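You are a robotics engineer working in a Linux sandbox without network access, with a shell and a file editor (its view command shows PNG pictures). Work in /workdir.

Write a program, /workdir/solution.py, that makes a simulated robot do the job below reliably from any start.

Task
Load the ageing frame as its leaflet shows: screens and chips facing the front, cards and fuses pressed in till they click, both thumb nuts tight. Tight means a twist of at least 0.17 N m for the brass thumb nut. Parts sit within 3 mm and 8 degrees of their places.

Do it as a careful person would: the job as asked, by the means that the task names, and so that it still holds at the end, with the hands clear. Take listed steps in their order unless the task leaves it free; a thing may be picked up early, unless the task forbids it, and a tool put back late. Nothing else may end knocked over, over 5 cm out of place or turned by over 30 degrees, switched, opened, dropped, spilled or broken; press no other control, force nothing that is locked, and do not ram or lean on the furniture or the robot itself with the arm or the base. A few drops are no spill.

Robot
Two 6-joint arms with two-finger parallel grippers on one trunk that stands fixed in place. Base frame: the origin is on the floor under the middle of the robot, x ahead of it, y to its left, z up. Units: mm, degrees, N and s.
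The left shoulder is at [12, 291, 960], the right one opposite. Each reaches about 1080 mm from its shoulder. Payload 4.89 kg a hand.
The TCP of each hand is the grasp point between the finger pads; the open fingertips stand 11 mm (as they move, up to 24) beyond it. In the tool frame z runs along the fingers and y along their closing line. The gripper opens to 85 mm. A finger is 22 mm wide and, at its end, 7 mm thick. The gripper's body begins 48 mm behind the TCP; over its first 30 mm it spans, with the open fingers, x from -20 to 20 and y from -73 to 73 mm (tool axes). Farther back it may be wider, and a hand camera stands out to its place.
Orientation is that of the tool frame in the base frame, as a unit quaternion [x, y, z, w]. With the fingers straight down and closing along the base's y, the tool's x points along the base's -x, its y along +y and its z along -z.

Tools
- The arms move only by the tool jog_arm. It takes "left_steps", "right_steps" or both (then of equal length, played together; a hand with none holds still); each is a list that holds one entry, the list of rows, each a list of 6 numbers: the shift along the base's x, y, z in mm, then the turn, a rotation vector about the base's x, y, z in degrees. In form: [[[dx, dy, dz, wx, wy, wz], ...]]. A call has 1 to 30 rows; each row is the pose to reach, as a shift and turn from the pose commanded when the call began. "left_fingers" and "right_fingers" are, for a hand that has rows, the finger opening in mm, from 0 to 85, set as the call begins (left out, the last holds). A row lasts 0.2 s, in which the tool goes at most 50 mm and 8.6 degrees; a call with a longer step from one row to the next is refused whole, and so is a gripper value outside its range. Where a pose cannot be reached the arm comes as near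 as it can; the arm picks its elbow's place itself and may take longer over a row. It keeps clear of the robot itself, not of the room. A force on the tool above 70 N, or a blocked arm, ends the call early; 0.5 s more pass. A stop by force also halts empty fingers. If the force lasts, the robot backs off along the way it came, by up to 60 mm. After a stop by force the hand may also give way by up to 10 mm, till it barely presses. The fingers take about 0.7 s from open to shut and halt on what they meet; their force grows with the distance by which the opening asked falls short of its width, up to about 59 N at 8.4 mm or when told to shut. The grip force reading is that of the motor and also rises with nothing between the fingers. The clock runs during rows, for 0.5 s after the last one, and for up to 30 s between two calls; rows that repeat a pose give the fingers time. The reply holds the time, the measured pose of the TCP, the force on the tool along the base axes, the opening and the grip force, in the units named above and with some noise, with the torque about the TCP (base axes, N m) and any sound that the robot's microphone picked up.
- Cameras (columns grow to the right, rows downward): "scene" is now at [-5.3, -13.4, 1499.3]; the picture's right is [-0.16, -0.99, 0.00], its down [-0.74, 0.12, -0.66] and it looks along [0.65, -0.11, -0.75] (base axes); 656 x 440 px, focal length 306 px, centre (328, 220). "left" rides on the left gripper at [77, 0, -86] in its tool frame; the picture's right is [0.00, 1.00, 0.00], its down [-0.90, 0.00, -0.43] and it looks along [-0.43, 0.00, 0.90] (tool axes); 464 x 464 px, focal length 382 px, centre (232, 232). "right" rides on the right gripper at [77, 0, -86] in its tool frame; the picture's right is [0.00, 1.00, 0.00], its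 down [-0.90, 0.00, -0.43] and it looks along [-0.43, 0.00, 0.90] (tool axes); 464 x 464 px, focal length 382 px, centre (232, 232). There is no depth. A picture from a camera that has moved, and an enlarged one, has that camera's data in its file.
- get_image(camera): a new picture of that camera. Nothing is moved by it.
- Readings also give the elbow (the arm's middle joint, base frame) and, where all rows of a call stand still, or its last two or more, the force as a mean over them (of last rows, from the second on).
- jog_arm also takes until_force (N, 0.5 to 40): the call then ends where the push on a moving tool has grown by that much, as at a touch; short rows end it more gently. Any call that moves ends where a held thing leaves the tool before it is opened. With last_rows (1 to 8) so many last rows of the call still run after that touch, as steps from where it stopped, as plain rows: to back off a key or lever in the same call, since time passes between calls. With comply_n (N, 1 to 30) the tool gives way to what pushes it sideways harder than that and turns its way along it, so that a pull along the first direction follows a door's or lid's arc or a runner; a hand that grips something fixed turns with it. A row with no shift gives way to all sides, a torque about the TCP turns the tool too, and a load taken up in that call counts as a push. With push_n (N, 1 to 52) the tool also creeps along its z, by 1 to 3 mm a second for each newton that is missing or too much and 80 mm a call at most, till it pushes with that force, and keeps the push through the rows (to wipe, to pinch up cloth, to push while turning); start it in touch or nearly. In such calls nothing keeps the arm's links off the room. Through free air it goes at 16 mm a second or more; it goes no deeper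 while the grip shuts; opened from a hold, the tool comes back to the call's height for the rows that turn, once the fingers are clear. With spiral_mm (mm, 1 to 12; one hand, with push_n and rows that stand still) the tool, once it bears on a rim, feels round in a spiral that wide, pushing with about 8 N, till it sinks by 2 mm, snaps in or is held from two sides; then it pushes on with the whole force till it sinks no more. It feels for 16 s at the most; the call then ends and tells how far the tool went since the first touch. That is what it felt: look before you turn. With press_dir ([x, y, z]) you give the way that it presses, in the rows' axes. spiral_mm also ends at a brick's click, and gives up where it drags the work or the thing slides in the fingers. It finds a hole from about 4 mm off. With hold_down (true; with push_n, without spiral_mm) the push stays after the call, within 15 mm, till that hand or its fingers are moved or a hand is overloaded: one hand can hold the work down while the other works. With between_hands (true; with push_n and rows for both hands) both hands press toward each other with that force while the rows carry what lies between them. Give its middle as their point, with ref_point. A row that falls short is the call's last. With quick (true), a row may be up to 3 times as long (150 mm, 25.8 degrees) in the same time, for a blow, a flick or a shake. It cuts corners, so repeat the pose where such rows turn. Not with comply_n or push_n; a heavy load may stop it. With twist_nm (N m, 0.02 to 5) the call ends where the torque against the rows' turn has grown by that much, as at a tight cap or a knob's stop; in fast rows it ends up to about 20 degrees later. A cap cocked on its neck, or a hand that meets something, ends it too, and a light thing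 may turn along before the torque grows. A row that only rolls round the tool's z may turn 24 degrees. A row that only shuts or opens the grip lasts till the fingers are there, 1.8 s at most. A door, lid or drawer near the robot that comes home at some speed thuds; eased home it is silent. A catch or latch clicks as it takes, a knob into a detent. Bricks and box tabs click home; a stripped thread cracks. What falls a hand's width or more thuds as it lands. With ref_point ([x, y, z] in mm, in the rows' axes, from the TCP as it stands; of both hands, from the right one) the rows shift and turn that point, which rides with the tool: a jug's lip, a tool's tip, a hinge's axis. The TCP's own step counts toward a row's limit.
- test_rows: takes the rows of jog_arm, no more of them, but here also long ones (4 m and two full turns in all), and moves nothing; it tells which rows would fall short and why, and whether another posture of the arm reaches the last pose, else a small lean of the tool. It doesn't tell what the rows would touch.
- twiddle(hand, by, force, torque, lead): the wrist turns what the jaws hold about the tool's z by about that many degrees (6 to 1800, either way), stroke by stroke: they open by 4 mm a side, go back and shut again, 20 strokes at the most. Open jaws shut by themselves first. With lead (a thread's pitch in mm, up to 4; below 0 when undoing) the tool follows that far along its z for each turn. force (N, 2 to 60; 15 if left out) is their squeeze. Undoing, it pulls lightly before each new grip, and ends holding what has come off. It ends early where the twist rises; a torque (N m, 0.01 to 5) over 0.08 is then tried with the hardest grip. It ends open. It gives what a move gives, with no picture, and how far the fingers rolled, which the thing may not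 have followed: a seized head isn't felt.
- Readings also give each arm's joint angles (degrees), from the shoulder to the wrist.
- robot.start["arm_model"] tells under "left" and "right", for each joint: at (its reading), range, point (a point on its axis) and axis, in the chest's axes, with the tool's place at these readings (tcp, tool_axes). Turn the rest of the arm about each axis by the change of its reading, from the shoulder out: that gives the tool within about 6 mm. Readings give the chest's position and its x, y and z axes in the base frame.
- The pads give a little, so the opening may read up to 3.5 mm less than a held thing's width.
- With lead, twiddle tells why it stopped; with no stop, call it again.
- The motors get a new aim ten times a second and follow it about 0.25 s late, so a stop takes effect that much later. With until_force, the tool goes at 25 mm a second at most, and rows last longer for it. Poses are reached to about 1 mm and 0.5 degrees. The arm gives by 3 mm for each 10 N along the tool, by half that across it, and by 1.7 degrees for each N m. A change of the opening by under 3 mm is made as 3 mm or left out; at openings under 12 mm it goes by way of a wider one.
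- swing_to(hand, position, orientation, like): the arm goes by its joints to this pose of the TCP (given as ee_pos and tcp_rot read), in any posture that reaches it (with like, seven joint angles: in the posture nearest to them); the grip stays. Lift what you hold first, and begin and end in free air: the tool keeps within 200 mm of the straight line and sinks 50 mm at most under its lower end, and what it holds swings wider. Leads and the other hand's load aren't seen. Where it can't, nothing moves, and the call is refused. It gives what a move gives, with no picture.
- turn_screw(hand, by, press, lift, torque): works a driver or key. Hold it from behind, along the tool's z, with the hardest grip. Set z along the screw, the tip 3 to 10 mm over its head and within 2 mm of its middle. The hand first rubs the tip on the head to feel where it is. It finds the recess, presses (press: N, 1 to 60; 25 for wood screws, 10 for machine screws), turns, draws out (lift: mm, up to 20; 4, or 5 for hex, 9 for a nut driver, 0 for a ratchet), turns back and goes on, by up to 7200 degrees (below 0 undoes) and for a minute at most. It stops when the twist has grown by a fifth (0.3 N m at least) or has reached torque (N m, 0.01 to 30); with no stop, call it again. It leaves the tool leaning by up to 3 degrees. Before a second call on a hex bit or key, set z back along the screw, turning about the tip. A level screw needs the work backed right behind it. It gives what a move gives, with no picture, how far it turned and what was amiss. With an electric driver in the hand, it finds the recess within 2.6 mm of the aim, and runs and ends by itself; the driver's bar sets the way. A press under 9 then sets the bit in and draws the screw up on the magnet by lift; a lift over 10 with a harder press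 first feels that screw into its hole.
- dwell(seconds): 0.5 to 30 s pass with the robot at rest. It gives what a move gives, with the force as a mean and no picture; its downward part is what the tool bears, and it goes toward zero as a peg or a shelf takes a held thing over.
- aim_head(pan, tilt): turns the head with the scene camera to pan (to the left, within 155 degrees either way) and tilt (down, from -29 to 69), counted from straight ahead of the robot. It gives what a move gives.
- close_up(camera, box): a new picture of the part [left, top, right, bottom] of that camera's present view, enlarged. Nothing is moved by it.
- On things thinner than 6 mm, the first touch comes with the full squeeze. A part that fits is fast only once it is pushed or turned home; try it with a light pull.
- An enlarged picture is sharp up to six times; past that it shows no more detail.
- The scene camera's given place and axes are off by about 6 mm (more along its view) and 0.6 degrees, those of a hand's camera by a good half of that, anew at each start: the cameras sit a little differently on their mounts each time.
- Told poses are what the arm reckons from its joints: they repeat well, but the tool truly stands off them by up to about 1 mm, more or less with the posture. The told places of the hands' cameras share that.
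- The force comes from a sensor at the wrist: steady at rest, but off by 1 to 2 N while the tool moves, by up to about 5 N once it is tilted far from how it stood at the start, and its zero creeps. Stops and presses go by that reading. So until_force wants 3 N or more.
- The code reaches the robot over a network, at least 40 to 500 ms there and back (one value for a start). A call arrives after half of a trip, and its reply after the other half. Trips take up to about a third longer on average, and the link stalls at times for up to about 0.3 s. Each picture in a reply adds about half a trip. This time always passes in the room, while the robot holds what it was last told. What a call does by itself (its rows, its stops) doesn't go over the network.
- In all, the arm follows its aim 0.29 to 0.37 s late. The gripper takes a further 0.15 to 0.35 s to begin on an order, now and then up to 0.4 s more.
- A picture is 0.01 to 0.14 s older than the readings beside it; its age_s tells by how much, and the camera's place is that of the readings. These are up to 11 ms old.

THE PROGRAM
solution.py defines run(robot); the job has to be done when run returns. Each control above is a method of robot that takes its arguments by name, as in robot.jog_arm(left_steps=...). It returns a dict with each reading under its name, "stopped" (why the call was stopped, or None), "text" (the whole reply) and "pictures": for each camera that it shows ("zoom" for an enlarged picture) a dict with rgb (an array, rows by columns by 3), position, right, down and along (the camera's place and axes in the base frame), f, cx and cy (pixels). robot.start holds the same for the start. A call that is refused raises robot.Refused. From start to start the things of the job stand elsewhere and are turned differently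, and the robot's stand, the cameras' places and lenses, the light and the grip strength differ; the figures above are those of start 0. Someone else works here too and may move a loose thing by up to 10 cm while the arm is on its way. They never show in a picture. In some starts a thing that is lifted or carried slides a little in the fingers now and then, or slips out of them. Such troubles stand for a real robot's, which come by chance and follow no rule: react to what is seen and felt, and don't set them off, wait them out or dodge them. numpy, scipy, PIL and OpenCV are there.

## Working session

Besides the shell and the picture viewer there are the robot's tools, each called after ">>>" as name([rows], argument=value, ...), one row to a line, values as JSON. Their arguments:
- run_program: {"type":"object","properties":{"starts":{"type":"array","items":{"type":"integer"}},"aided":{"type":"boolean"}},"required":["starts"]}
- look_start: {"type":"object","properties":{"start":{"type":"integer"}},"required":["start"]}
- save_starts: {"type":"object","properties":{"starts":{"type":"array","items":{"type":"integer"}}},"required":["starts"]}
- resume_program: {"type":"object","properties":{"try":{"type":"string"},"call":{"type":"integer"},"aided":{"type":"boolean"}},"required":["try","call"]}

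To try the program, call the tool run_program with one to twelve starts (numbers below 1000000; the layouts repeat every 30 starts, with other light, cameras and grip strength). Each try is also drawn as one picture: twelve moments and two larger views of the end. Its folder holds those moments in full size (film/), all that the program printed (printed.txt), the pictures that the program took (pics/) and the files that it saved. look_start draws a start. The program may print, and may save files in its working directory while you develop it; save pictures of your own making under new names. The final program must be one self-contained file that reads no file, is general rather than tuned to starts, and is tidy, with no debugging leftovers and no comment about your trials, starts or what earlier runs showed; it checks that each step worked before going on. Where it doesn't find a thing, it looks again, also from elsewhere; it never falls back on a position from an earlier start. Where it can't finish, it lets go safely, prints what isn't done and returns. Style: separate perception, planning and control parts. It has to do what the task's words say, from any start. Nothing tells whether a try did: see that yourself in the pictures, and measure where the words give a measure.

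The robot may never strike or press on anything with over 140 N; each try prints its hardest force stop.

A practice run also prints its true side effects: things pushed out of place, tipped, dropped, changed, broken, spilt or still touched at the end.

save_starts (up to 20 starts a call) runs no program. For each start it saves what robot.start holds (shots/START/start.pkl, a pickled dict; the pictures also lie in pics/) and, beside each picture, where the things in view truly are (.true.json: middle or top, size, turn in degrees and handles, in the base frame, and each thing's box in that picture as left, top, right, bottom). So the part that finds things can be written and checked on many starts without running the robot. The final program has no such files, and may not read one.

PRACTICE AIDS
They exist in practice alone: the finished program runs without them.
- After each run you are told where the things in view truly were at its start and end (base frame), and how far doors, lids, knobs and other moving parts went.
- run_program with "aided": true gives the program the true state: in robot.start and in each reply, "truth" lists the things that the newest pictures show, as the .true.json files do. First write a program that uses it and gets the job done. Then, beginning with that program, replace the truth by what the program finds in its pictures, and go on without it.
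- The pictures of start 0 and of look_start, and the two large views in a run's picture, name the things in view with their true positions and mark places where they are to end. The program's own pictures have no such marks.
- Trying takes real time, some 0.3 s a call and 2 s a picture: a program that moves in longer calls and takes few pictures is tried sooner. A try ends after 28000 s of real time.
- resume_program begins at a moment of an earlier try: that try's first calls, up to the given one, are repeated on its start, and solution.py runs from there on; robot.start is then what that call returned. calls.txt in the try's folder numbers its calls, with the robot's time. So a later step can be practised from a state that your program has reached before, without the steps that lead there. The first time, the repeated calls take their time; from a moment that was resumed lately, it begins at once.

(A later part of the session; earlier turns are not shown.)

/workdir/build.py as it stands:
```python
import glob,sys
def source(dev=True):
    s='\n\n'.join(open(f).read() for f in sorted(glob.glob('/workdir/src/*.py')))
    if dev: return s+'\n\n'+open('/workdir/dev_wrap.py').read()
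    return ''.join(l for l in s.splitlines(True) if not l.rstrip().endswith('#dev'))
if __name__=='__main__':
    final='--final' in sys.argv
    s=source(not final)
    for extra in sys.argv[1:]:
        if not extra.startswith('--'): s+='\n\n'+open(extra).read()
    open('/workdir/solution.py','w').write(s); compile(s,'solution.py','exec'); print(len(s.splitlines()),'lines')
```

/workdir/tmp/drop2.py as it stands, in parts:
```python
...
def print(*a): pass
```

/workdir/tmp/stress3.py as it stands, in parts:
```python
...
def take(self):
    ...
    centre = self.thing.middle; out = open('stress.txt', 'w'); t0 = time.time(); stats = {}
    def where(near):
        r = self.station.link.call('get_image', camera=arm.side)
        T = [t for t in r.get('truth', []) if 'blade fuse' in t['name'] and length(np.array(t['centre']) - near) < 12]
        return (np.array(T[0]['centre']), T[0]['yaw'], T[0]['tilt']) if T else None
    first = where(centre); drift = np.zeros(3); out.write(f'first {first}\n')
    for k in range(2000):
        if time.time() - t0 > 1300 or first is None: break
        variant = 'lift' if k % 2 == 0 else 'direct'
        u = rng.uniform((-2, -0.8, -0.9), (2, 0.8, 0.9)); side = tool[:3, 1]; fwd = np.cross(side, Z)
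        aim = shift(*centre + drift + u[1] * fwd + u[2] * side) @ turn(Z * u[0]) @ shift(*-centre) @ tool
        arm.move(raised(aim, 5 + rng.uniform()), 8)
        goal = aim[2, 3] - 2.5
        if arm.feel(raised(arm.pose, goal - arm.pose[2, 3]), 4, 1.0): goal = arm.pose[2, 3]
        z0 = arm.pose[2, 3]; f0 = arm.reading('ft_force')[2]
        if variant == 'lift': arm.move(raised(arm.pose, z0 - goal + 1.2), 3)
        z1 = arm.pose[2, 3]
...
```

>>> run_program(starts=[0,3,5,6,7,8,22,25,26,27], aided=true)

```text
start 0: the program ran to its end; ended at 325 s after 154 calls; force stops 0; side effects: none; picture: runs/059_start0/film.png
truly, at the start (base frame, mm): brown module cradle middle [517.0, -243.0, 766.0], turned 160.0 degrees; burn-in display middle [423.0, -120.0, 774.0], turned -45.0 degrees; brown module cradle middle [563.0, 57.0, 766.0], turned -47.0 degrees; burn-in display middle [447.0, -96.0, 774.0], turned -45.0 degrees; brown module cradle middle [671.0, 185.0, 766.0], turned 90.0 degrees; burn-in display middle [471.0, -72.0, 774.0], turned -45.0 degrees; brown module cradle middle [643.0, 98.0, 766.0], turned -47.0 degrees; burn-in display middle [495.0, -48.0, 774.0], turned -45.0 degrees; red clamp bar middle [767.0, -87.0, 744.0], turned -46.0 degrees; purple blade fuse middle [693.0, -394.0, 743.0], turned 154.0 degrees; green driver card middle [848.0, -323.0, 766.0], turned -45.0 degrees; purple blade fuse middle [779.0, -467.0, 743.0], turned -172.0 degrees; green driver card middle [872.0, -299.0, 766.0], turned -45.0 degrees; purple blade fuse middle [757.0, -383.0, 747.0], turned -42.0 degrees; green driver card middle [920.0, -251.0, 766.0], turned -45.0 degrees; purple blade fuse middle [800.0, -353.0, 755.0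], turned -45.0 degrees
truly, at the end (base frame, mm): brown module cradle middle [517.0, -243.0, 766.0], turned 160.0 degrees; burn-in display middle [423.0, -120.0, 774.0], turned -45.0 degrees; brown module cradle middle [563.0, 57.0, 766.0], turned -47.0 degrees; burn-in display middle [447.0, -96.0, 774.0], turned -45.0 degrees; brown module cradle middle [671.0, 185.0, 766.0], turned 90.0 degrees; burn-in display middle [471.0, -72.0, 774.0], turned -45.0 degrees; brown module cradle middle [643.0, 98.0, 766.0], turned -47.0 degrees; burn-in display middle [495.0, -48.0, 774.0], turned -45.0 degrees; red clamp bar middle [767.0, -87.0, 744.0], turned -46.0 degrees; purple blade fuse middle [1031.0, -630.0, 743.0], turned 76.0 degrees; green driver card middle [944.0, -227.0, 766.0], turned -45.0 degrees; brass thumb nut middle [607.0, -329.0, 747.0], turned -52.0 degrees; brass thumb nut middle [662.0, -353.0, 747.0], turned -70.0 degrees; yellow bridge middle [1071.0, -414.0, 744.0], turned -44.0 degrees
55 {'lift': [7, 0, 0], 'direct': [7, 0, 1]} 0.0 [1. 0. 0.]
Done

start 3: the program ran to its end; ended at 2215 s after 1364 calls; force stops 0; side effects: none; picture: runs/059_start3/film.png
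truly, at the start (base frame, mm): brown module cradle middle [531.0, 3.0, 766.0], turned 135.0 degrees; burn-in display middle [423.0, -120.0, 774.0], turned -45.0 degrees; brown module cradle middle [576.0, 42.0, 766.0], turned 138.0 degrees; burn-in display middle [447.0, -96.0, 774.0], turned -45.0 degrees; brown module cradle middle [395.0, -37.0, 766.0], turned 36.0 degrees; burn-in display middle [471.0, -72.0, 774.0], turned -45.0 degrees; brown module cradle middle [610.0, 126.0, 766.0], turned -58.0 degrees; burn-in display middle [495.0, -48.0, 774.0], turned -45.0 degrees; red clamp bar middle [773.0, -39.0, 744.0], turned 139.0 degrees; purple blade fuse middle [728.0, -425.0, 755.0], turned -45.0 degrees; green driver card middle [848.0, -323.0, 766.0], turned -45.0 degrees; purple blade fuse middle [784.0, -460.0, 743.0], turned 64.0 degrees; green driver card middle [872.0, -299.0, 766.0], turned -45.0 degrees; purple blade fuse middle [781.0, -402.0, 745.0], turned 169.0 degrees; green driver card middle [920.0, -251.0, 766.0], turned -45.0 degrees; purple blade fuse middle [800.0, -353.0, 755.0], turned -45.0 degrees
truly, at the end (base frame, mm): brown module cradle middle [531.0, 3.0, 766.0], turned 135.0 degrees; burn-in display middle [423.0, -120.0, 774.0], turned -45.0 degrees; brown module cradle middle [576.0, 42.0, 766.0], turned 138.0 degrees; burn-in display middle [447.0, -96.0, 774.0], turned -45.0 degrees; brown module cradle middle [395.0, -37.0, 766.0], turned 36.0 degrees; burn-in display middle [471.0, -72.0, 774.0], turned -45.0 degrees; brown module cradle middle [610.0, 126.0, 766.0], turned -58.0 degrees; burn-in display middle [495.0, -48.0, 774.0], turned -45.0 degrees; red clamp bar middle [773.0, -39.0, 744.0], turned 139.0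 degrees; purple blade fuse middle [678.0, -147.0, 779.0], turned -45.0 degrees; purple blade fuse middle [695.0, -231.0, 771.0], turned 0.0 degrees; green driver card middle [872.0, -299.0, 766.0], turned -45.0 degrees; green driver card middle [920.0, -251.0, 766.0], turned -45.0 degrees; purple blade fuse middle [709.0, -178.0, 779.0], turned -45.0 degrees; green driver card middle [944.0, -227.0, 766.0], turned -45.0 degrees; blue pattern card middle [896.0, -275.0, 766.0], turned -45.0 degrees
55 {'lift': [133, 0, 0], 'direct': [133, 0, 0]} 18.9 [ 0. 29.  0.]
Done

start 5: the program ran to its end; ended at 710 s after 395 calls; force stops 1, the hardest at 316 N; side effects: none; picture: runs/059_start5/film.png
truly, at the start (base frame, mm): brown module cradle middle [464.0, -59.0, 766.0], turned -40.0 degrees; burn-in display middle [352.0, -191.0, 774.0], turned -45.0 degrees; brown module cradle middle [512.0, -41.0, 766.0], turned -46.0 degrees; burn-in display middle [376.0, -167.0, 774.0], turned -45.0 degrees; brown module cradle middle [532.0, 20.0, 766.0], turned -39.0 degrees; burn-in display middle [400.0, -143.0, 774.0], turned -45.0 degrees; brown module cradle middle [589.0, 131.0, 766.0], turned -142.0 degrees; burn-in display middle [424.0, -119.0, 774.0], turned -45.0 degrees; red clamp bar middle [752.0, -144.0, 744.0], turned -39.0 degrees; purple blade fuse middle [657.0, -496.0, 755.0], turned -45.0 degrees; green driver card middle [777.0, -394.0, 766.0], turned -45.0 degrees; purple blade fuse middle [681.0, -561.0, 743.0], turned -166.0 degrees; green driver card middle [801.0, -370.0, 766.0], turned -45.0 degrees; purple blade fuse middle [705.0, -448.0, 755.0], turned -45.0 degrees; green driver card middle [849.0, -322.0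, 766.0], turned -45.0 degrees; purple blade fuse middle [729.0, -424.0, 755.0], turned -45.0 degrees
truly, at the end (base frame, mm): brown module cradle middle [464.0, -59.0, 766.0], turned -40.0 degrees; burn-in display middle [352.0, -191.0, 774.0], turned -45.0 degrees; brown module cradle middle [512.0, -41.0, 766.0], turned -46.0 degrees; burn-in display middle [376.0, -167.0, 774.0], turned -45.0 degrees; brown module cradle middle [532.0, 20.0, 766.0], turned -39.0 degrees; burn-in display middle [400.0, -143.0, 774.0], turned -45.0 degrees; brown module cradle middle [589.0, 131.0, 766.0], turned -142.0 degrees; burn-in display middle [424.0, -119.0, 774.0], turned -45.0 degrees; red clamp bar middle [752.0, -144.0, 744.0], turned -39.0 degrees; purple blade fuse middle [636.0, -518.0, 743.0], turned -25.0 degrees; green driver card middle [777.0, -394.0, 766.0], turned -45.0 degrees; purple blade fuse middle [681.0, -561.0, 743.0], turned -166.0 degrees; green driver card middle [801.0, -370.0, 766.0], turned -45.0 degrees; green driver card middle [849.0, -322.0, 766.0], turned -45.0 degrees; green driver card middle [873.0, -298.0, 766.0], turned -45.0 degrees; blue pattern card middle [825.0, -346.0, 766.0], turned -45.0 degrees
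fuse 1: it slipped out of the fingers
55 {'lift': [31, 0, 0], 'direct': [31, 1, 1]} 14.4 [2. 0. 0.]
Done

start 6: the program ran to its end; ended at 2235 s after 1331 calls; force stops 0; side effects: none; picture: runs/059_start6/film.png
truly, at the start (base frame, mm): brown module cradle middle [518.0, 24.0, 766.0], turned -45.0 degrees; burn-in display middle [387.0, -85.0, 774.0], turned -45.0 degrees; brown module cradle middle [520.0, 86.0, 766.0], turned -49.0 degrees; burn-in display middle [411.0, -61.0, 774.0], turned -45.0 degrees; brown module cradle middle [570.0, 113.0, 766.0], turned -51.0 degrees; burn-in display middle [435.0, -37.0, 774.0], turned -45.0 degrees; brown module cradle middle [645.0, 258.0, 766.0], turned -146.0 degrees; burn-in display middle [460.0, -13.0, 774.0], turned -45.0 degrees; red clamp bar middle [736.0, -41.0, 744.0], turned -42.0 degrees; purple blade fuse middle [729.0, -428.0, 743.0], turned 77.0 degrees; green driver card middle [812.0, -288.0, 766.0], turned -45.0 degrees; purple blade fuse middle [716.0, -366.0, 755.0], turned -45.0 degrees; green driver card middle [836.0, -264.0, 766.0], turned -45.0 degrees; purple blade fuse middle [740.0, -342.0, 755.0], turned -45.0 degrees; green driver card middle [884.0, -216.0, 766.0], turned -45.0 degrees; purple blade fuse middle [764.0, -318.0, 755.0], turned -45.0 degrees
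truly, at the end (base frame, mm): brown module cradle middle [518.0, 24.0, 766.0], turned -45.0 degrees; burn-in display middle [387.0, -85.0, 774.0], turned -45.0 degrees; brown module cradle middle [520.0, 86.0, 766.0], turned -49.0 degrees; burn-in display middle [411.0, -61.0, 774.0], turned -45.0 degrees; brown module cradle middle [570.0, 113.0, 766.0], turned -51.0 degrees; burn-in display middle [435.0, -37.0, 774.0], turned -45.0 degrees; brown module cradle middle [645.0, 258.0, 766.0], turned -146.0 degrees; burn-in display middle [460.0, -13.0, 774.0], turned -45.0 degrees; red clamp bar middle [736.0, -41.0, 744.0], turned -42.0 degrees; purple blade fuse middle [672.0, -192.0, 771.0], turned -1.0 degrees; purple blade fuse middle [643.0, -111.0, 779.0], turned -45.0 degrees; green driver card middle [836.0, -264.0, 766.0], turned -45.0 degrees; purple blade fuse middle [674.0, -142.0, 779.0], turned -45.0 degrees; green driver card middle [884.0, -216.0, 766.0], turned -45.0 degrees; purple blade fuse middle [705.0, -174.0, 779.0], turned -45.0 degrees; green driver card middle [909.0, -192.0, 766.0], turned -45.0 degrees
55 {'lift': [128, 0, 0], 'direct': [127, 0, 0]} 18.8 [12. 32.  0.]
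Done

start 7: the program ran to its end; ended at 2210 s after 1366 calls; force stops 0; side effects: none; picture: runs/059_start7/film.png
truly, at the start (base frame, mm): brown module cradle middle [490.0, 26.0, 766.0], turned -44.0 degrees; burn-in display middle [387.0, -85.0, 774.0], turned -45.0 degrees; brown module cradle middle [513.0, 70.0, 766.0], turned -44.0 degrees; burn-in display middle [411.0, -61.0, 774.0], turned -45.0 degrees; brown module cradle middle [557.0, 116.0, 766.0], turned -60.0 degrees; burn-in display middle [435.0, -37.0, 774.0], turned -45.0 degrees; brown module cradle middle [621.0, 196.0, 766.0], turned 19.0 degrees; burn-in display middle [460.0, -13.0, 774.0], turned -45.0 degrees; red clamp bar middle [758.0, -19.0, 744.0], turned -41.0 degrees; purple blade fuse middle [738.0, -421.0, 743.0], turned 74.0 degrees; green driver card middle [812.0, -288.0, 766.0], turned -45.0 degrees; purple blade fuse middle [617.0, -379.0, 743.0], turned 92.0 degrees; green driver card middle [836.0, -264.0, 766.0], turned -45.0 degrees; purple blade fuse middle [740.0, -342.0, 755.0], turned -45.0 degrees; green driver card middle [884.0, -216.0, 766.0], turned -45.0 degrees; purple blade fuse middle [764.0, -318.0, 755.0], turned -45.0 degrees
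truly, at the end (base frame, mm): brown module cradle middle [490.0, 26.0, 766.0], turned -44.0 degrees; burn-in display middle [387.0, -85.0, 774.0], turned -45.0 degrees; brown module cradle middle [513.0, 70.0, 766.0], turned -44.0 degrees; burn-in display middle [411.0, -61.0, 774.0], turned -45.0 degrees; brown module cradle middle [557.0, 116.0, 766.0], turned -60.0 degrees; burn-in display middle [435.0, -37.0, 774.0], turned -45.0 degrees; brown module cradle middle [621.0, 196.0, 766.0], turned 19.0 degrees; burn-in display middle [460.0, -13.0, 774.0], turned -45.0 degrees; red clamp bar middle [758.0, -19.0, 744.0], turned -41.0 degrees; purple blade fuse middle [692.0, -187.0, 771.0], turned 1.0 degrees; green driver card middle [836.0, -264.0, 766.0], turned -45.0 degrees; purple blade fuse middle [643.0, -111.0, 779.0], turned -45.0 degrees; green driver card middle [884.0, -216.0, 766.0], turned -45.0 degrees; purple blade fuse middle [674.0, -142.0, 779.0], turned -45.0 degrees; green driver card middle [909.0, -192.0, 766.0], turned -45.0 degrees; blue pattern card middle [860.0, -240.0, 766.0], turned -45.0 degrees
55 {'lift': [134, 0, 0], 'direct': [134, 0, 0]} 18.8 [31. 36.  0.]
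Done

start 8: the program ran to its end; ended at 2393 s after 1278 calls; force stops 0; side effects: none; picture: runs/059_start8/film.png
truly, at the start (base frame, mm): brown module cradle middle [572.0, 109.0, 766.0], turned -36.0 degrees; burn-in display middle [458.0, -14.0, 774.0], turned -45.0 degrees; brown module cradle middle [592.0, 165.0, 766.0], turned -51.0 degrees; burn-in display middle [482.0, 10.0, 774.0], turned -45.0 degrees; brown module cradle middle [643.0, 199.0, 766.0], turned -50.0 degrees; burn-in display middle [506.0, 34.0, 774.0], turned -45.0 degrees; brown module cradle middle [732.0, 299.0, 766.0], turned 102.0 degrees; burn-in display middle [530.0, 58.0, 774.0], turned -45.0 degrees; red clamp bar middle [810.0, 15.0, 744.0], turned -42.0 degrees; purple blade fuse middle [763.0, -319.0, 755.0], turned -45.0 degrees; green driver card middle [883.0, -217.0, 766.0], turned -45.0 degrees; purple blade fuse middle [851.0, -337.0, 743.0], turned 168.0 degrees; green driver card middle [907.0, -193.0, 766.0], turned -45.0 degrees; purple blade fuse middle [811.0, -271.0, 755.0], turned -45.0 degrees; green driver card middle [955.0, -145.0, 766.0], turned -45.0 degrees; purple blade fuse middle [835.0, -247.0, 755.0], turned -45.0 degrees
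truly, at the end (base frame, mm): brown module cradle middle [572.0, 109.0, 766.0], turned -36.0 degrees; burn-in display middle [458.0, -14.0, 774.0], turned -45.0 degrees; brown module cradle middle [592.0, 165.0, 766.0], turned -51.0 degrees; burn-in display middle [482.0, 10.0, 774.0], turned -45.0 degrees; brown module cradle middle [643.0, 199.0, 766.0], turned -50.0 degrees; burn-in display middle [506.0, 34.0, 774.0], turned -45.0 degrees; brown module cradle middle [732.0, 299.0, 766.0], turned 102.0 degrees; burn-in display middle [530.0, 58.0, 774.0], turned -45.0 degrees; red clamp bar middle [810.0, 15.0, 744.0], turned -42.0 degrees; purple blade fuse middle [776.0, -103.0, 779.0], turned -45.0 degrees; purple blade fuse middle [753.0, -130.0, 771.0], turned 0.0 degrees; green driver card middle [907.0, -193.0, 766.0], turned -45.0 degrees; purple blade fuse middle [714.0, -41.0, 779.0], turned -45.0 degrees; green driver card middle [955.0, -145.0, 766.0], turned -45.0 degrees; purple blade fuse middle [745.0, -72.0, 779.0], turned -45.0 degrees; green driver card middle [979.0, -121.0, 766.0], turned -45.0 degrees
fuse 1: it slipped out of the fingers
55 {'lift': [120, 0, 0], 'direct': [120, 0, 0]} 18.9 [23. 23.  0.]
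Done

start 22: the program ran to its end; ended at 2362 s after 1171 calls; force stops 0; side effects: none; picture: runs/059_start22/film.png
truly, at the start (base frame, mm): brown module cradle middle [758.0, 10.0, 766.0], turned 132.0 degrees; burn-in display middle [387.0, -85.0, 774.0], turned -45.0 degrees; brown module cradle middle [514.0, 33.0, 766.0], turned 144.0 degrees; burn-in display middle [411.0, -61.0, 774.0], turned -45.0 degrees; brown module cradle middle [527.0, 91.0, 766.0], turned -40.0 degrees; burn-in display middle [435.0, -37.0, 774.0], turned -45.0 degrees; brown module cradle middle [605.0, 107.0, 766.0], turned -62.0 degrees; burn-in display middle [460.0, -13.0, 774.0], turned -45.0 degrees; red clamp bar middle [753.0, -66.0, 744.0], turned -40.0 degrees; purple blade fuse middle [692.0, -390.0, 755.0], turned -45.0 degrees; green driver card middle [812.0, -288.0, 766.0], turned -45.0 degrees; purple blade fuse middle [624.0, -392.0, 743.0], turned 91.0 degrees; green driver card middle [836.0, -264.0, 766.0], turned -45.0 degrees; purple blade fuse middle [740.0, -342.0, 755.0], turned -45.0 degrees; green driver card middle [884.0, -216.0, 766.0], turned -45.0 degrees; purple blade fuse middle [764.0, -318.0, 755.0], turned -45.0 degrees
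truly, at the end (base frame, mm): brown module cradle middle [758.0, 10.0, 766.0], turned 132.0 degrees; burn-in display middle [387.0, -85.0, 774.0], turned -45.0 degrees; brown module cradle middle [514.0, 33.0, 766.0], turned 144.0 degrees; burn-in display middle [411.0, -61.0, 774.0], turned -45.0 degrees; brown module cradle middle [527.0, 91.0, 766.0], turned -40.0 degrees; burn-in display middle [435.0, -37.0, 774.0], turned -45.0 degrees; brown module cradle middle [605.0, 107.0, 766.0], turned -62.0 degrees; burn-in display middle [460.0, -13.0, 774.0], turned -45.0 degrees; red clamp bar middle [753.0, -66.0, 744.0], turned -40.0 degrees; purple blade fuse middle [643.0, -111.0, 779.0], turned -45.0 degrees; green driver card middle [812.0, -288.0, 766.0], turned -45.0 degrees; purple blade fuse middle [648.0, -207.0, 771.0], turned 0.0 degrees; green driver card middle [836.0, -264.0, 766.0], turned -45.0 degrees; purple blade fuse middle [674.0, -142.0, 779.0], turned -45.0 degrees; green driver card middle [884.0, -216.0, 766.0], turned -45.0 degrees; purple blade fuse middle [705.0, -173.0, 779.0], turned -45.0 degrees
55 {'lift': [111, 0, 0], 'direct': [110, 0, 0]} 18.9 [-12.  18.   0.]
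Done

start 25: the program ran to its end; ended at 2347 s after 1313 calls; force stops 0; side effects: none; picture: runs/059_start25/film.png
truly, at the start (base frame, mm): brown module cradle middle [436.0, 91.0, 766.0], turned -129.0 degrees; burn-in display middle [458.0, -14.0, 774.0], turned -45.0 degrees; brown module cradle middle [581.0, 108.0, 766.0], turned -64.0 degrees; burn-in display middle [482.0, 10.0, 774.0], turned -45.0 degrees; brown module cradle middle [621.0, 188.0, 766.0], turned -61.0 degrees; burn-in display middle [506.0, 34.0, 774.0], turned -45.0 degrees; brown module cradle middle [690.0, 204.0, 766.0], turned -45.0 degrees; burn-in display middle [530.0, 58.0, 774.0], turned -45.0 degrees; red clamp bar middle [838.0, 31.0, 744.0], turned -45.0 degrees; purple blade fuse middle [763.0, -319.0, 755.0], turned -45.0 degrees; green driver card middle [883.0, -217.0, 766.0], turned -45.0 degrees; purple blade fuse middle [889.0, -311.0, 743.0], turned 138.0 degrees; green driver card middle [907.0, -193.0, 766.0], turned -45.0 degrees; purple blade fuse middle [811.0, -271.0, 755.0], turned -45.0 degrees; green driver card middle [955.0, -145.0, 766.0], turned -45.0 degrees; purple blade fuse middle [835.0, -247.0, 755.0], turned -45.0 degrees
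truly, at the end (base frame, mm): brown module cradle middle [436.0, 91.0, 766.0], turned -129.0 degrees; burn-in display middle [458.0, -14.0, 774.0], turned -45.0 degrees; brown module cradle middle [581.0, 108.0, 766.0], turned -64.0 degrees; burn-in display middle [482.0, 10.0, 774.0], turned -45.0 degrees; brown module cradle middle [621.0, 188.0, 766.0], turned -61.0 degrees; burn-in display middle [506.0, 34.0, 774.0], turned -45.0 degrees; brown module cradle middle [690.0, 204.0, 766.0], turned -45.0 degrees; burn-in display middle [530.0, 58.0, 774.0], turned -45.0 degrees; red clamp bar middle [838.0, 31.0, 744.0], turned -45.0 degrees; green driver card middle [883.0, -217.0, 766.0], turned -45.0 degrees; purple blade fuse middle [875.0, -313.0, 743.0], turned 138.0 degrees; green driver card middle [907.0, -193.0, 766.0], turned -45.0 degrees; green driver card middle [955.0, -145.0, 766.0], turned -45.0 degrees; green driver card middle [979.0, -121.0, 766.0], turned -45.0 degrees; blue pattern card middle [931.0, -169.0, 766.0], turned -45.0 degrees; brass thumb nut middle [594.0, -196.0, 747.0], turned -32.0 degrees
30 {'lift': [127, 0, 0], 'direct': [126, 0, 0]} 19.1 [-13.  -2.   0.]
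Done

start 26: the program ran to its end; ended at 2354 s after 1228 calls; force stops 0; side effects: none; picture: runs/059_start26/film.png
truly, at the start (base frame, mm): brown module cradle middle [549.0, 50.0, 766.0], turned -62.0 degrees; burn-in display middle [458.0, -85.0, 774.0], turned -45.0 degrees; brown module cradle middle [595.0, 91.0, 766.0], turned -49.0 degrees; burn-in display middle [482.0, -61.0, 774.0], turned -45.0 degrees; brown module cradle middle [635.0, 126.0, 766.0], turned -42.0 degrees; burn-in display middle [506.0, -37.0, 774.0], turned -45.0 degrees; brown module cradle middle [684.0, 169.0, 766.0], turned -57.0 degrees; burn-in display middle [530.0, -13.0, 774.0], turned -45.0 degrees; red clamp bar middle [814.0, -69.0, 744.0], turned -45.0 degrees; purple blade fuse middle [830.0, -400.0, 743.0], turned 43.0 degrees; green driver card middle [883.0, -288.0, 766.0], turned -45.0 degrees; purple blade fuse middle [787.0, -366.0, 755.0], turned -45.0 degrees; green driver card middle [907.0, -264.0, 766.0], turned -45.0 degrees; purple blade fuse middle [811.0, -342.0, 755.0], turned -45.0 degrees; green driver card middle [955.0, -216.0, 766.0], turned -45.0 degrees; purple blade fuse middle [835.0, -317.0, 755.0], turned -45.0 degrees
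truly, at the end (base frame, mm): brown module cradle middle [549.0, 50.0, 766.0], turned -62.0 degrees; burn-in display middle [458.0, -85.0, 774.0], turned -45.0 degrees; brown module cradle middle [595.0, 91.0, 766.0], turned -49.0 degrees; burn-in display middle [482.0, -61.0, 774.0], turned -45.0 degrees; brown module cradle middle [635.0, 126.0, 766.0], turned -42.0 degrees; burn-in display middle [506.0, -37.0, 774.0], turned -45.0 degrees; brown module cradle middle [684.0, 169.0, 766.0], turned -57.0 degrees; burn-in display middle [530.0, -13.0, 774.0], turned -45.0 degrees; red clamp bar middle [814.0, -69.0, 744.0], turned -45.0 degrees; purple blade fuse middle [704.0, -186.0, 771.0], turned -1.0 degrees; purple blade fuse middle [714.0, -111.0, 779.0], turned -45.0 degrees; green driver card middle [907.0, -264.0, 766.0], turned -45.0 degrees; purple blade fuse middle [745.0, -142.0, 779.0], turned -45.0 degrees; green driver card middle [955.0, -216.0, 766.0], turned -45.0 degrees; purple blade fuse middle [776.0, -173.0, 779.0], turned -45.0 degrees; green driver card middle [979.0, -192.0, 766.0], turned -45.0 degrees
55 {'lift': [115, 0, 0], 'direct': [114, 0, 0]} 18.9 [-26.  38.   0.]
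Done

start 27: the program ran to its end; ended at 2287 s after 1316 calls; force stops 0; side effects: none; picture: runs/059_start27/film.png
truly, at the start (base frame, mm): brown module cradle middle [402.0, -22.0, 766.0], turned -47.0 degrees; burn-in display middle [317.0, -156.0, 774.0], turned -45.0 degrees; brown module cradle middle [464.0, -7.0, 766.0], turned -44.0 degrees; burn-in display middle [341.0, -132.0, 774.0], turned -45.0 degrees; brown module cradle middle [494.0, 35.0, 766.0], turned -51.0 degrees; burn-in display middle [365.0, -107.0, 774.0], turned -45.0 degrees; brown module cradle middle [542.0, 83.0, 766.0], turned -37.0 degrees; burn-in display middle [389.0, -83.0, 774.0], turned -45.0 degrees; red clamp bar middle [664.0, -132.0, 744.0], turned -43.0 degrees; purple blade fuse middle [621.0, -460.0, 755.0], turned -45.0 degrees; green driver card middle [742.0, -359.0, 766.0], turned -45.0 degrees; purple blade fuse middle [572.0, -417.0, 743.0], turned 94.0 degrees; green driver card middle [766.0, -335.0, 766.0], turned -45.0 degrees; purple blade fuse middle [670.0, -412.0, 755.0], turned -45.0 degrees; green driver card middle [814.0, -287.0, 766.0], turned -45.0 degrees; purple blade fuse middle [694.0, -388.0, 755.0], turned -45.0 degrees
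truly, at the end (base frame, mm): brown module cradle middle [402.0, -22.0, 766.0], turned -47.0 degrees; burn-in display middle [317.0, -156.0, 774.0], turned -45.0 degrees; brown module cradle middle [464.0, -7.0, 766.0], turned -44.0 degrees; burn-in display middle [341.0, -132.0, 774.0], turned -45.0 degrees; brown module cradle middle [494.0, 35.0, 766.0], turned -51.0 degrees; burn-in display middle [365.0, -107.0, 774.0], turned -45.0 degrees; brown module cradle middle [542.0, 83.0, 766.0], turned -37.0 degrees; burn-in display middle [389.0, -83.0, 774.0], turned -45.0 degrees; red clamp bar middle [664.0, -132.0, 744.0], turned -43.0 degrees; purple blade fuse middle [572.0, -182.0, 779.0], turned -45.0 degrees; purple blade fuse middle [604.0, -253.0, 771.0], turned 0.0 degrees; green driver card middle [766.0, -335.0, 766.0], turned -45.0 degrees; purple blade fuse middle [603.0, -213.0, 779.0], turned -45.0 degrees; green driver card middle [814.0, -287.0, 766.0], turned -45.0 degrees; purple blade fuse middle [634.0, -244.0, 779.0], turned -45.0 degrees; green driver card middle [838.0, -263.0, 766.0], turned -45.0 degrees
55 {'lift': [126, 0, 0], 'direct': [125, 0, 0]} 18.8 [16. 42.  0.]
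Done
```

```bash
cd /workdir && tail -4 runs/059_start0/stress.txt | cut -c1-200; tail -4 runs/059_start5/stress.txt | cut -c1-200; awk '$2=="lift"{print $8}' runs/059_start*/stress.txt | sort -n | uniq -c | tr '\n' ';'; sed -i "s/variant = 'lift' if k % 2 == 0 else 'direct'/variant = 'lift'/; s/> 1300/> 1100/" tmp/stress3.py && python3 build.py tmp/stress3.py
```

```text
11 direct z 762.3 lag 1.0 up 0.0 F0 3.8 m 4.9 w 18.7 [-0.54  0.49  0.66] None
12 lift z 762.8 lag 1.5 up 1.7 F0 3.1 m 1.2 w 18.7 [-0.21  0.54  0.7 ] None
13 direct z 762.7 lag 1.4 up 0.0 F0 3.0 m 6.3 w 0.0 [-0.15  0.23 -0.45] None
  now None last [ 780. -467.  743.]
  now (array([ 637., -519.,  743.]), -25.0, 90) last [ 637. -518.  743.]
60 lift z 762.8 lag 0.0 up 1.1 F0 1.3 m 2.7 w 19.2 [-1.79 -0.49  0.1 ] None
61 direct z 762.4 lag 1.5 up 0.0 F0 2.9 m 7.7 w 14.4 [0.21 0.73 0.54] stopped in row 1 (right hand): the force on the tool passed its limit at 316 N (the readings are from after the stop); the command
  now (array([ 636., -518.,  743.]), -25.0, 90) last [ 637. -519.  743.]
      3 0.6;     34 0.7;     81 0.8;    174 0.9;    245 1.0;    216 1.1;    140 1.2;     58 1.3;     22 1.4;      8 1.5;     13 1.6;      7 1.7;      7 1.8;      9 1.9;      7 2.0;      4 2.1;      2 2.2;      1 2.3;      1 2.4;2776 lines
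```

>>> run_program(starts=[0,30,60,90,120,360,5], aided=true)

```text
start 0: the program ran to its end; ended at 1692 s after 1005 calls; force stops 0; side effects: none; picture: runs/060_start0/film.png
truly, at the start (base frame, mm): brown module cradle middle [517.0, -243.0, 766.0], turned 160.0 degrees; burn-in display middle [423.0, -120.0, 774.0], turned -45.0 degrees; brown module cradle middle [563.0, 57.0, 766.0], turned -47.0 degrees; burn-in display middle [447.0, -96.0, 774.0], turned -45.0 degrees; brown module cradle middle [671.0, 185.0, 766.0], turned 90.0 degrees; burn-in display middle [471.0, -72.0, 774.0], turned -45.0 degrees; brown module cradle middle [643.0, 98.0, 766.0], turned -47.0 degrees; burn-in display middle [495.0, -48.0, 774.0], turned -45.0 degrees; red clamp bar middle [767.0, -87.0, 744.0], turned -46.0 degrees; purple blade fuse middle [693.0, -394.0, 743.0], turned 154.0 degrees; green driver card middle [848.0, -323.0, 766.0], turned -45.0 degrees; purple blade fuse middle [779.0, -467.0, 743.0], turned -172.0 degrees; green driver card middle [872.0, -299.0, 766.0], turned -45.0 degrees; purple blade fuse middle [757.0, -383.0, 747.0], turned -42.0 degrees; green driver card middle [920.0, -251.0, 766.0], turned -45.0 degrees; purple blade fuse middle [800.0, -353.0, 755.0], turned -45.0 degrees
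truly, at the end (base frame, mm): brown module cradle middle [517.0, -243.0, 766.0], turned 160.0 degrees; burn-in display middle [423.0, -120.0, 774.0], turned -45.0 degrees; brown module cradle middle [563.0, 57.0, 766.0], turned -47.0 degrees; burn-in display middle [447.0, -96.0, 774.0], turned -45.0 degrees; brown module cradle middle [671.0, 185.0, 766.0], turned 90.0 degrees; burn-in display middle [471.0, -72.0, 774.0], turned -45.0 degrees; brown module cradle middle [643.0, 98.0, 766.0], turned -47.0 degrees; burn-in display middle [495.0, -48.0, 774.0], turned -45.0 degrees; red clamp bar middle [767.0, -87.0, 744.0], turned -46.0 degrees; purple blade fuse middle [788.0, -484.0, 743.0], turned -170.0 degrees; green driver card middle [944.0, -227.0, 766.0], turned -45.0 degrees; brass thumb nut middle [607.0, -329.0, 747.0], turned -52.0 degrees; brass thumb nut middle [662.0, -353.0, 747.0], turned -70.0 degrees; yellow bridge middle [1071.0, -414.0, 744.0], turned -44.0 degrees
55 {'lift': [181, 0, 0]} 19.2 [  9. -17.   0.]
Done

start 30: the program ran to its end; ended at 324 s after 157 calls; force stops 0; side effects: ag fuse1 on the floor; picture: runs/060_start30/film.png
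truly, at the start (base frame, mm): brown module cradle middle [517.0, -243.0, 766.0], turned 160.0 degrees; burn-in display middle [423.0, -120.0, 774.0], turned -45.0 degrees; brown module cradle middle [563.0, 57.0, 766.0], turned -47.0 degrees; burn-in display middle [447.0, -96.0, 774.0], turned -45.0 degrees; brown module cradle middle [671.0, 185.0, 766.0], turned 90.0 degrees; burn-in display middle [471.0, -72.0, 774.0], turned -45.0 degrees; brown module cradle middle [643.0, 98.0, 766.0], turned -47.0 degrees; burn-in display middle [495.0, -48.0, 774.0], turned -45.0 degrees; red clamp bar middle [767.0, -87.0, 744.0], turned -46.0 degrees; purple blade fuse middle [693.0, -394.0, 743.0], turned 154.0 degrees; green driver card middle [848.0, -323.0, 766.0], turned -45.0 degrees; purple blade fuse middle [779.0, -467.0, 743.0], turned -172.0 degrees; green driver card middle [872.0, -299.0, 766.0], turned -45.0 degrees; purple blade fuse middle [757.0, -383.0, 747.0], turned -42.0 degrees; green driver card middle [920.0, -251.0, 766.0], turned -45.0 degrees; purple blade fuse middle [800.0, -353.0, 755.0], turned -45.0 degrees
truly, at the end (base frame, mm): brown module cradle middle [517.0, -243.0, 766.0], turned 160.0 degrees; burn-in display middle [423.0, -120.0, 774.0], turned -45.0 degrees; brown module cradle middle [563.0, 57.0, 766.0], turned -47.0 degrees; burn-in display middle [447.0, -96.0, 774.0], turned -45.0 degrees; brown module cradle middle [671.0, 185.0, 766.0], turned 90.0 degrees; burn-in display middle [471.0, -72.0, 774.0], turned -45.0 degrees; brown module cradle middle [643.0, 98.0, 766.0], turned -47.0 degrees; burn-in display middle [495.0, -48.0, 774.0], turned -45.0 degrees; red clamp bar middle [767.0, -87.0, 744.0], turned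 -46.0 degrees; purple blade fuse middle [-88.0, -1601.0, 3.0], turned -90.0 degrees; green driver card middle [944.0, -227.0, 766.0], turned -45.0 degrees; brass thumb nut middle [607.0, -329.0, 747.0], turned -52.0 degrees; brass thumb nut middle [662.0, -353.0, 747.0], turned -70.0 degrees; yellow bridge middle [1071.0, -414.0, 744.0], turned -44.0 degrees
55 {'lift': [18, 0, 1]} 0.0 [ 2. -1.  0.]
Done

start 60: the program ran to its end; ended at 1550 s after 980 calls; force stops 0; side effects: none; picture: runs/060_start60/film.png
truly, at the start (base frame, mm): brown module cradle middle [517.0, -243.0, 766.0], turned 160.0 degrees; burn-in display middle [423.0, -120.0, 774.0], turned -45.0 degrees; brown module cradle middle [563.0, 57.0, 766.0], turned -47.0 degrees; burn-in display middle [447.0, -96.0, 774.0], turned -45.0 degrees; brown module cradle middle [671.0, 185.0, 766.0], turned 90.0 degrees; burn-in display middle [471.0, -72.0, 774.0], turned -45.0 degrees; brown module cradle middle [643.0, 98.0, 766.0], turned -47.0 degrees; burn-in display middle [495.0, -48.0, 774.0], turned -45.0 degrees; red clamp bar middle [767.0, -87.0, 744.0], turned -46.0 degrees; purple blade fuse middle [693.0, -394.0, 743.0], turned 154.0 degrees; green driver card middle [848.0, -323.0, 766.0], turned -45.0 degrees; purple blade fuse middle [779.0, -467.0, 743.0], turned -172.0 degrees; green driver card middle [872.0, -299.0, 766.0], turned -45.0 degrees; purple blade fuse middle [757.0, -383.0, 747.0], turned -42.0 degrees; green driver card middle [920.0, -251.0, 766.0], turned -45.0 degrees; purple blade fuse middle [800.0, -353.0, 755.0], turned -45.0 degrees
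truly, at the end (base frame, mm): brown module cradle middle [517.0, -243.0, 766.0], turned 160.0 degrees; burn-in display middle [423.0, -120.0, 774.0], turned -45.0 degrees; brown module cradle middle [563.0, 57.0, 766.0], turned -47.0 degrees; burn-in display middle [447.0, -96.0, 774.0], turned -45.0 degrees; brown module cradle middle [671.0, 185.0, 766.0], turned 90.0 degrees; burn-in display middle [471.0, -72.0, 774.0], turned -45.0 degrees; brown module cradle middle [643.0, 98.0, 766.0], turned -47.0 degrees; burn-in display middle [495.0, -48.0, 774.0], turned -45.0 degrees; red clamp bar middle [767.0, -87.0, 744.0], turned -46.0 degrees; purple blade fuse middle [796.0, -500.0, 743.0], turned -85.0 degrees; green driver card middle [944.0, -227.0, 766.0], turned -45.0 degrees; brass thumb nut middle [607.0, -329.0, 747.0], turned -52.0 degrees; brass thumb nut middle [662.0, -353.0, 747.0], turned -70.0 degrees; yellow bridge middle [1071.0, -414.0, 744.0], turned -44.0 degrees
55 {'lift': [174, 0, 1]} 0.0 [ 19. -11.   0.]
Done

start 90: the program ran to its end; ended at 1659 s after 1021 calls; force stops 0; side effects: none; picture: runs/060_start90/film.png
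truly, at the start (base frame, mm): brown module cradle middle [517.0, -243.0, 766.0], turned 160.0 degrees; burn-in display middle [423.0, -120.0, 774.0], turned -45.0 degrees; brown module cradle middle [563.0, 57.0, 766.0], turned -47.0 degrees; burn-in display middle [447.0, -96.0, 774.0], turned -45.0 degrees; brown module cradle middle [671.0, 185.0, 766.0], turned 90.0 degrees; burn-in display middle [471.0, -72.0, 774.0], turned -45.0 degrees; brown module cradle middle [643.0, 98.0, 766.0], turned -47.0 degrees; burn-in display middle [495.0, -48.0, 774.0], turned -45.0 degrees; red clamp bar middle [767.0, -87.0, 744.0], turned -46.0 degrees; purple blade fuse middle [693.0, -394.0, 743.0], turned 154.0 degrees; green driver card middle [848.0, -323.0, 766.0], turned -45.0 degrees; purple blade fuse middle [779.0, -467.0, 743.0], turned -172.0 degrees; green driver card middle [872.0, -299.0, 766.0], turned -45.0 degrees; purple blade fuse middle [757.0, -383.0, 747.0], turned -42.0 degrees; green driver card middle [920.0, -251.0, 766.0], turned -45.0 degrees; purple blade fuse middle [800.0, -353.0, 755.0], turned -45.0 degrees
truly, at the end (base frame, mm): brown module cradle middle [517.0, -243.0, 766.0], turned 160.0 degrees; burn-in display middle [423.0, -120.0, 774.0], turned -45.0 degrees; brown module cradle middle [563.0, 57.0, 766.0], turned -47.0 degrees; burn-in display middle [447.0, -96.0, 774.0], turned -45.0 degrees; brown module cradle middle [671.0, 185.0, 766.0], turned 90.0 degrees; burn-in display middle [471.0, -72.0, 774.0], turned -45.0 degrees; brown module cradle middle [643.0, 98.0, 766.0], turned -47.0 degrees; burn-in display middle [495.0, -48.0, 774.0], turned -45.0 degrees; red clamp bar middle [767.0, -87.0, 744.0], turned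 -46.0 degrees; purple blade fuse middle [792.0, -484.0, 743.0], turned -171.0 degrees; green driver card middle [944.0, -227.0, 766.0], turned -45.0 degrees; brass thumb nut middle [607.0, -329.0, 747.0], turned -52.0 degrees; brass thumb nut middle [662.0, -353.0, 747.0], turned -70.0 degrees; yellow bridge middle [1071.0, -414.0, 744.0], turned -44.0 degrees; white adhesive roll middle [1207.0, -575.0, 762.0], turned -45.0 degrees
55 {'lift': [184, 0, 0]} 18.8 [ 13. -17.   0.]
Done

start 120: the program ran to its end; ended at 1710 s after 945 calls; force stops 0; side effects: none; picture: runs/060_start120/film.png
truly, at the start (base frame, mm): brown module cradle middle [517.0, -243.0, 766.0], turned 160.0 degrees; burn-in display middle [423.0, -120.0, 774.0], turned -45.0 degrees; brown module cradle middle [563.0, 57.0, 766.0], turned -47.0 degrees; burn-in display middle [447.0, -96.0, 774.0], turned -45.0 degrees; brown module cradle middle [671.0, 185.0, 766.0], turned 90.0 degrees; burn-in display middle [471.0, -72.0, 774.0], turned -45.0 degrees; brown module cradle middle [643.0, 98.0, 766.0], turned -47.0 degrees; burn-in display middle [495.0, -48.0, 774.0], turned -45.0 degrees; red clamp bar middle [767.0, -87.0, 744.0], turned -46.0 degrees; purple blade fuse middle [693.0, -394.0, 743.0], turned 154.0 degrees; green driver card middle [848.0, -323.0, 766.0], turned -45.0 degrees; purple blade fuse middle [779.0, -467.0, 743.0], turned -172.0 degrees; green driver card middle [872.0, -299.0, 766.0], turned -45.0 degrees; purple blade fuse middle [757.0, -383.0, 747.0], turned -42.0 degrees; green driver card middle [920.0, -251.0, 766.0], turned -45.0 degrees; purple blade fuse middle [800.0, -353.0, 755.0], turned -45.0 degrees
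truly, at the end (base frame, mm): brown module cradle middle [517.0, -243.0, 766.0], turned 160.0 degrees; burn-in display middle [423.0, -120.0, 774.0], turned -45.0 degrees; brown module cradle middle [563.0, 57.0, 766.0], turned -47.0 degrees; burn-in display middle [447.0, -96.0, 774.0], turned -45.0 degrees; brown module cradle middle [671.0, 185.0, 766.0], turned 90.0 degrees; burn-in display middle [471.0, -72.0, 774.0], turned -45.0 degrees; brown module cradle middle [643.0, 98.0, 766.0], turned -47.0 degrees; burn-in display middle [495.0, -48.0, 774.0], turned -45.0 degrees; red clamp bar middle [767.0, -87.0, 744.0], turned -46.0 degrees; purple blade fuse middle [751.0, -486.0, 743.0], turned -172.0 degrees; green driver card middle [920.0, -251.0, 766.0], turned -45.0 degrees; green driver card middle [944.0, -227.0, 766.0], turned -45.0 degrees; brass thumb nut middle [607.0, -329.0, 747.0], turned -52.0 degrees; brass thumb nut middle [662.0, -353.0, 747.0], turned -70.0 degrees; yellow bridge middle [1071.0, -414.0, 744.0], turned -44.0 degrees
55 {'lift': [169, 0, 0]} 19.2 [-27. -19.   0.]
Done

start 360: the program ran to its end; ended at 1765 s after 1057 calls; force stops 0; side effects: none; picture: runs/060_start360/film.png
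truly, at the start (base frame, mm): brown module cradle middle [517.0, -243.0, 766.0], turned 160.0 degrees; burn-in display middle [423.0, -120.0, 774.0], turned -45.0 degrees; brown module cradle middle [563.0, 57.0, 766.0], turned -47.0 degrees; burn-in display middle [447.0, -96.0, 774.0], turned -45.0 degrees; brown module cradle middle [671.0, 185.0, 766.0], turned 90.0 degrees; burn-in display middle [471.0, -72.0, 774.0], turned -45.0 degrees; brown module cradle middle [643.0, 98.0, 766.0], turned -47.0 degrees; burn-in display middle [495.0, -48.0, 774.0], turned -45.0 degrees; red clamp bar middle [767.0, -87.0, 744.0], turned -46.0 degrees; purple blade fuse middle [693.0, -394.0, 743.0], turned 154.0 degrees; green driver card middle [848.0, -323.0, 766.0], turned -45.0 degrees; purple blade fuse middle [779.0, -467.0, 743.0], turned -172.0 degrees; green driver card middle [872.0, -299.0, 766.0], turned -45.0 degrees; purple blade fuse middle [757.0, -383.0, 747.0], turned -42.0 degrees; green driver card middle [920.0, -251.0, 766.0], turned -45.0 degrees; purple blade fuse middle [800.0, -353.0, 755.0], turned -45.0 degrees
truly, at the end (base frame, mm): brown module cradle middle [517.0, -243.0, 766.0], turned 160.0 degrees; burn-in display middle [423.0, -120.0, 774.0], turned -45.0 degrees; brown module cradle middle [563.0, 57.0, 766.0], turned -47.0 degrees; burn-in display middle [447.0, -96.0, 774.0], turned -45.0 degrees; brown module cradle middle [671.0, 185.0, 766.0], turned 90.0 degrees; burn-in display middle [471.0, -72.0, 774.0], turned -45.0 degrees; brown module cradle middle [643.0, 98.0, 766.0], turned -47.0 degrees; burn-in display middle [495.0, -48.0, 774.0], turned -45.0 degrees; red clamp bar middle [767.0, -87.0, 744.0], turned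 -46.0 degrees; purple blade fuse middle [780.0, -545.0, 743.0], turned -165.0 degrees; green driver card middle [872.0, -299.0, 766.0], turned -45.0 degrees; green driver card middle [920.0, -251.0, 766.0], turned -45.0 degrees; green driver card middle [944.0, -227.0, 766.0], turned -45.0 degrees; blue pattern card middle [896.0, -275.0, 766.0], turned -45.0 degrees; brass thumb nut middle [608.0, -329.0, 747.0], turned -52.0 degrees; yellow bridge middle [1071.0, -414.0, 744.0], turned -44.0 degrees
fuse 2: it doesn't lie as it was last seen
55 {'lift': [189, 0, 0]} 18.9 [  0. -19.   0.]
Done

start 5: the program ran to its end; ended at 1728 s after 1051 calls; force stops 0; side effects: none; picture: runs/060_start5/film.png
truly, at the start (base frame, mm): brown module cradle middle [464.0, -59.0, 766.0], turned -40.0 degrees; burn-in display middle [352.0, -191.0, 774.0], turned -45.0 degrees; brown module cradle middle [512.0, -41.0, 766.0], turned -46.0 degrees; burn-in display middle [376.0, -167.0, 774.0], turned -45.0 degrees; brown module cradle middle [532.0, 20.0, 766.0], turned -39.0 degrees; burn-in display middle [400.0, -143.0, 774.0], turned -45.0 degrees; brown module cradle middle [589.0, 131.0, 766.0], turned -142.0 degrees; burn-in display middle [424.0, -119.0, 774.0], turned -45.0 degrees; red clamp bar middle [752.0, -144.0, 744.0], turned -39.0 degrees; purple blade fuse middle [657.0, -496.0, 755.0], turned -45.0 degrees; green driver card middle [777.0, -394.0, 766.0], turned -45.0 degrees; purple blade fuse middle [681.0, -561.0, 743.0], turned -166.0 degrees; green driver card middle [801.0, -370.0, 766.0], turned -45.0 degrees; purple blade fuse middle [705.0, -448.0, 755.0], turned -45.0 degrees; green driver card middle [849.0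, -322.0, 766.0], turned -45.0 degrees; purple blade fuse middle [729.0, -424.0, 755.0], turned -45.0 degrees
truly, at the end (base frame, mm): brown module cradle middle [464.0, -59.0, 766.0], turned -40.0 degrees; burn-in display middle [352.0, -191.0, 774.0], turned -45.0 degrees; brown module cradle middle [512.0, -41.0, 766.0], turned -46.0 degrees; burn-in display middle [376.0, -167.0, 774.0], turned -45.0 degrees; brown module cradle middle [532.0, 20.0, 766.0], turned -39.0 degrees; burn-in display middle [400.0, -143.0, 774.0], turned -45.0 degrees; brown module cradle middle [589.0, 131.0, 766.0], turned -142.0 degrees; burn-in display middle [424.0, -119.0, 774.0], turned -45.0 degrees; red clamp bar middle [752.0, -144.0, 744.0], turned -39.0 degrees; purple blade fuse middle [657.0, -584.0, 743.0], turned -165.0 degrees; green driver card middle [873.0, -298.0, 766.0], turned -45.0 degrees; blue pattern card middle [825.0, -346.0, 766.0], turned -45.0 degrees; brass thumb nut middle [495.0, -373.0, 747.0], turned 62.0 degrees; yellow bridge middle [1000.0, -485.0, 744.0], turned -44.0 degrees
55 {'lift': [179, 0, 0]} 18.8 [-23. -23.   0.]
Done
```

```bash
cd /workdir && rm -rf src_run60 && cp -r src src_run60 && python3 build.py --final && cp solution.py tmp/final_v4.py && md5sum solution.py && awk 'length($0)>120' solution.py | wc -l; grep -n "log(\|#dev\|dump_state\|truth\|open(\|pickle" solution.py; python3 -c "import solution; print('ok')"; python3 -m pyflakes solution.py 2>&1 | head; diff tmp/final_v3.py solution.py
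```

```text
2595 lines
d9c5019153a4c19d5b984aa0274539d3  solution.py
0
396:        return np.log(rgb.mean(2) + 10) * (1 if name == "light" else -1)
868:    steps = np.log(ndimage.maximum_filter1d(np.abs(np.median(levels[4:] - levels[:-4], axis=1)), 3) / 0.06 + 0.33)
ok
python3.13: No module named pyflakes
2228a2229
>     TIP_ROOM = 1.2
2271a2273,2288
>     def come_down(self, tool):
>         """Lowers the open fingers onto a grip, and gives the height by which they fell short of it.
> 
>         Beside a fuse the fingertips rise off the surface again, as they may jam if they shut while they bear on it.
>         """
>         arm, grip = self.arm, self.grip
>         for height, stride in ((6, 4.0), (-2.5 * grip.by_touch, 1.0)):
>             aim = over(tool, height)[2, 3]
>             if arm.feel(over(arm.pose, aim - arm.pose[2, 3]), 4, stride):
>                 aim = arm.pose[2, 3]
>                 break
>         reached = arm.pose[2, 3]
>         if self.kind is FUSE and grip.by_touch:
>             arm.move(raised(arm.pose, reached - aim + self.TIP_ROOM), 3)
>         return reached - tool[2, 3]
> 
2272a2290
>         """Grips the part and lifts it."""
2279,2282c2297
<         for height, stride in ((6, 4.0), (-2.5 * grip.by_touch, 1.0)):
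<             if arm.feel(over(arm.pose, over(tool, height)[2, 3] - arm.pose[2, 3]), 4, stride):
<                 break
<         short = arm.pose[2, 3] - tool[2, 3]
---
>         short = self.come_down(tool)
```

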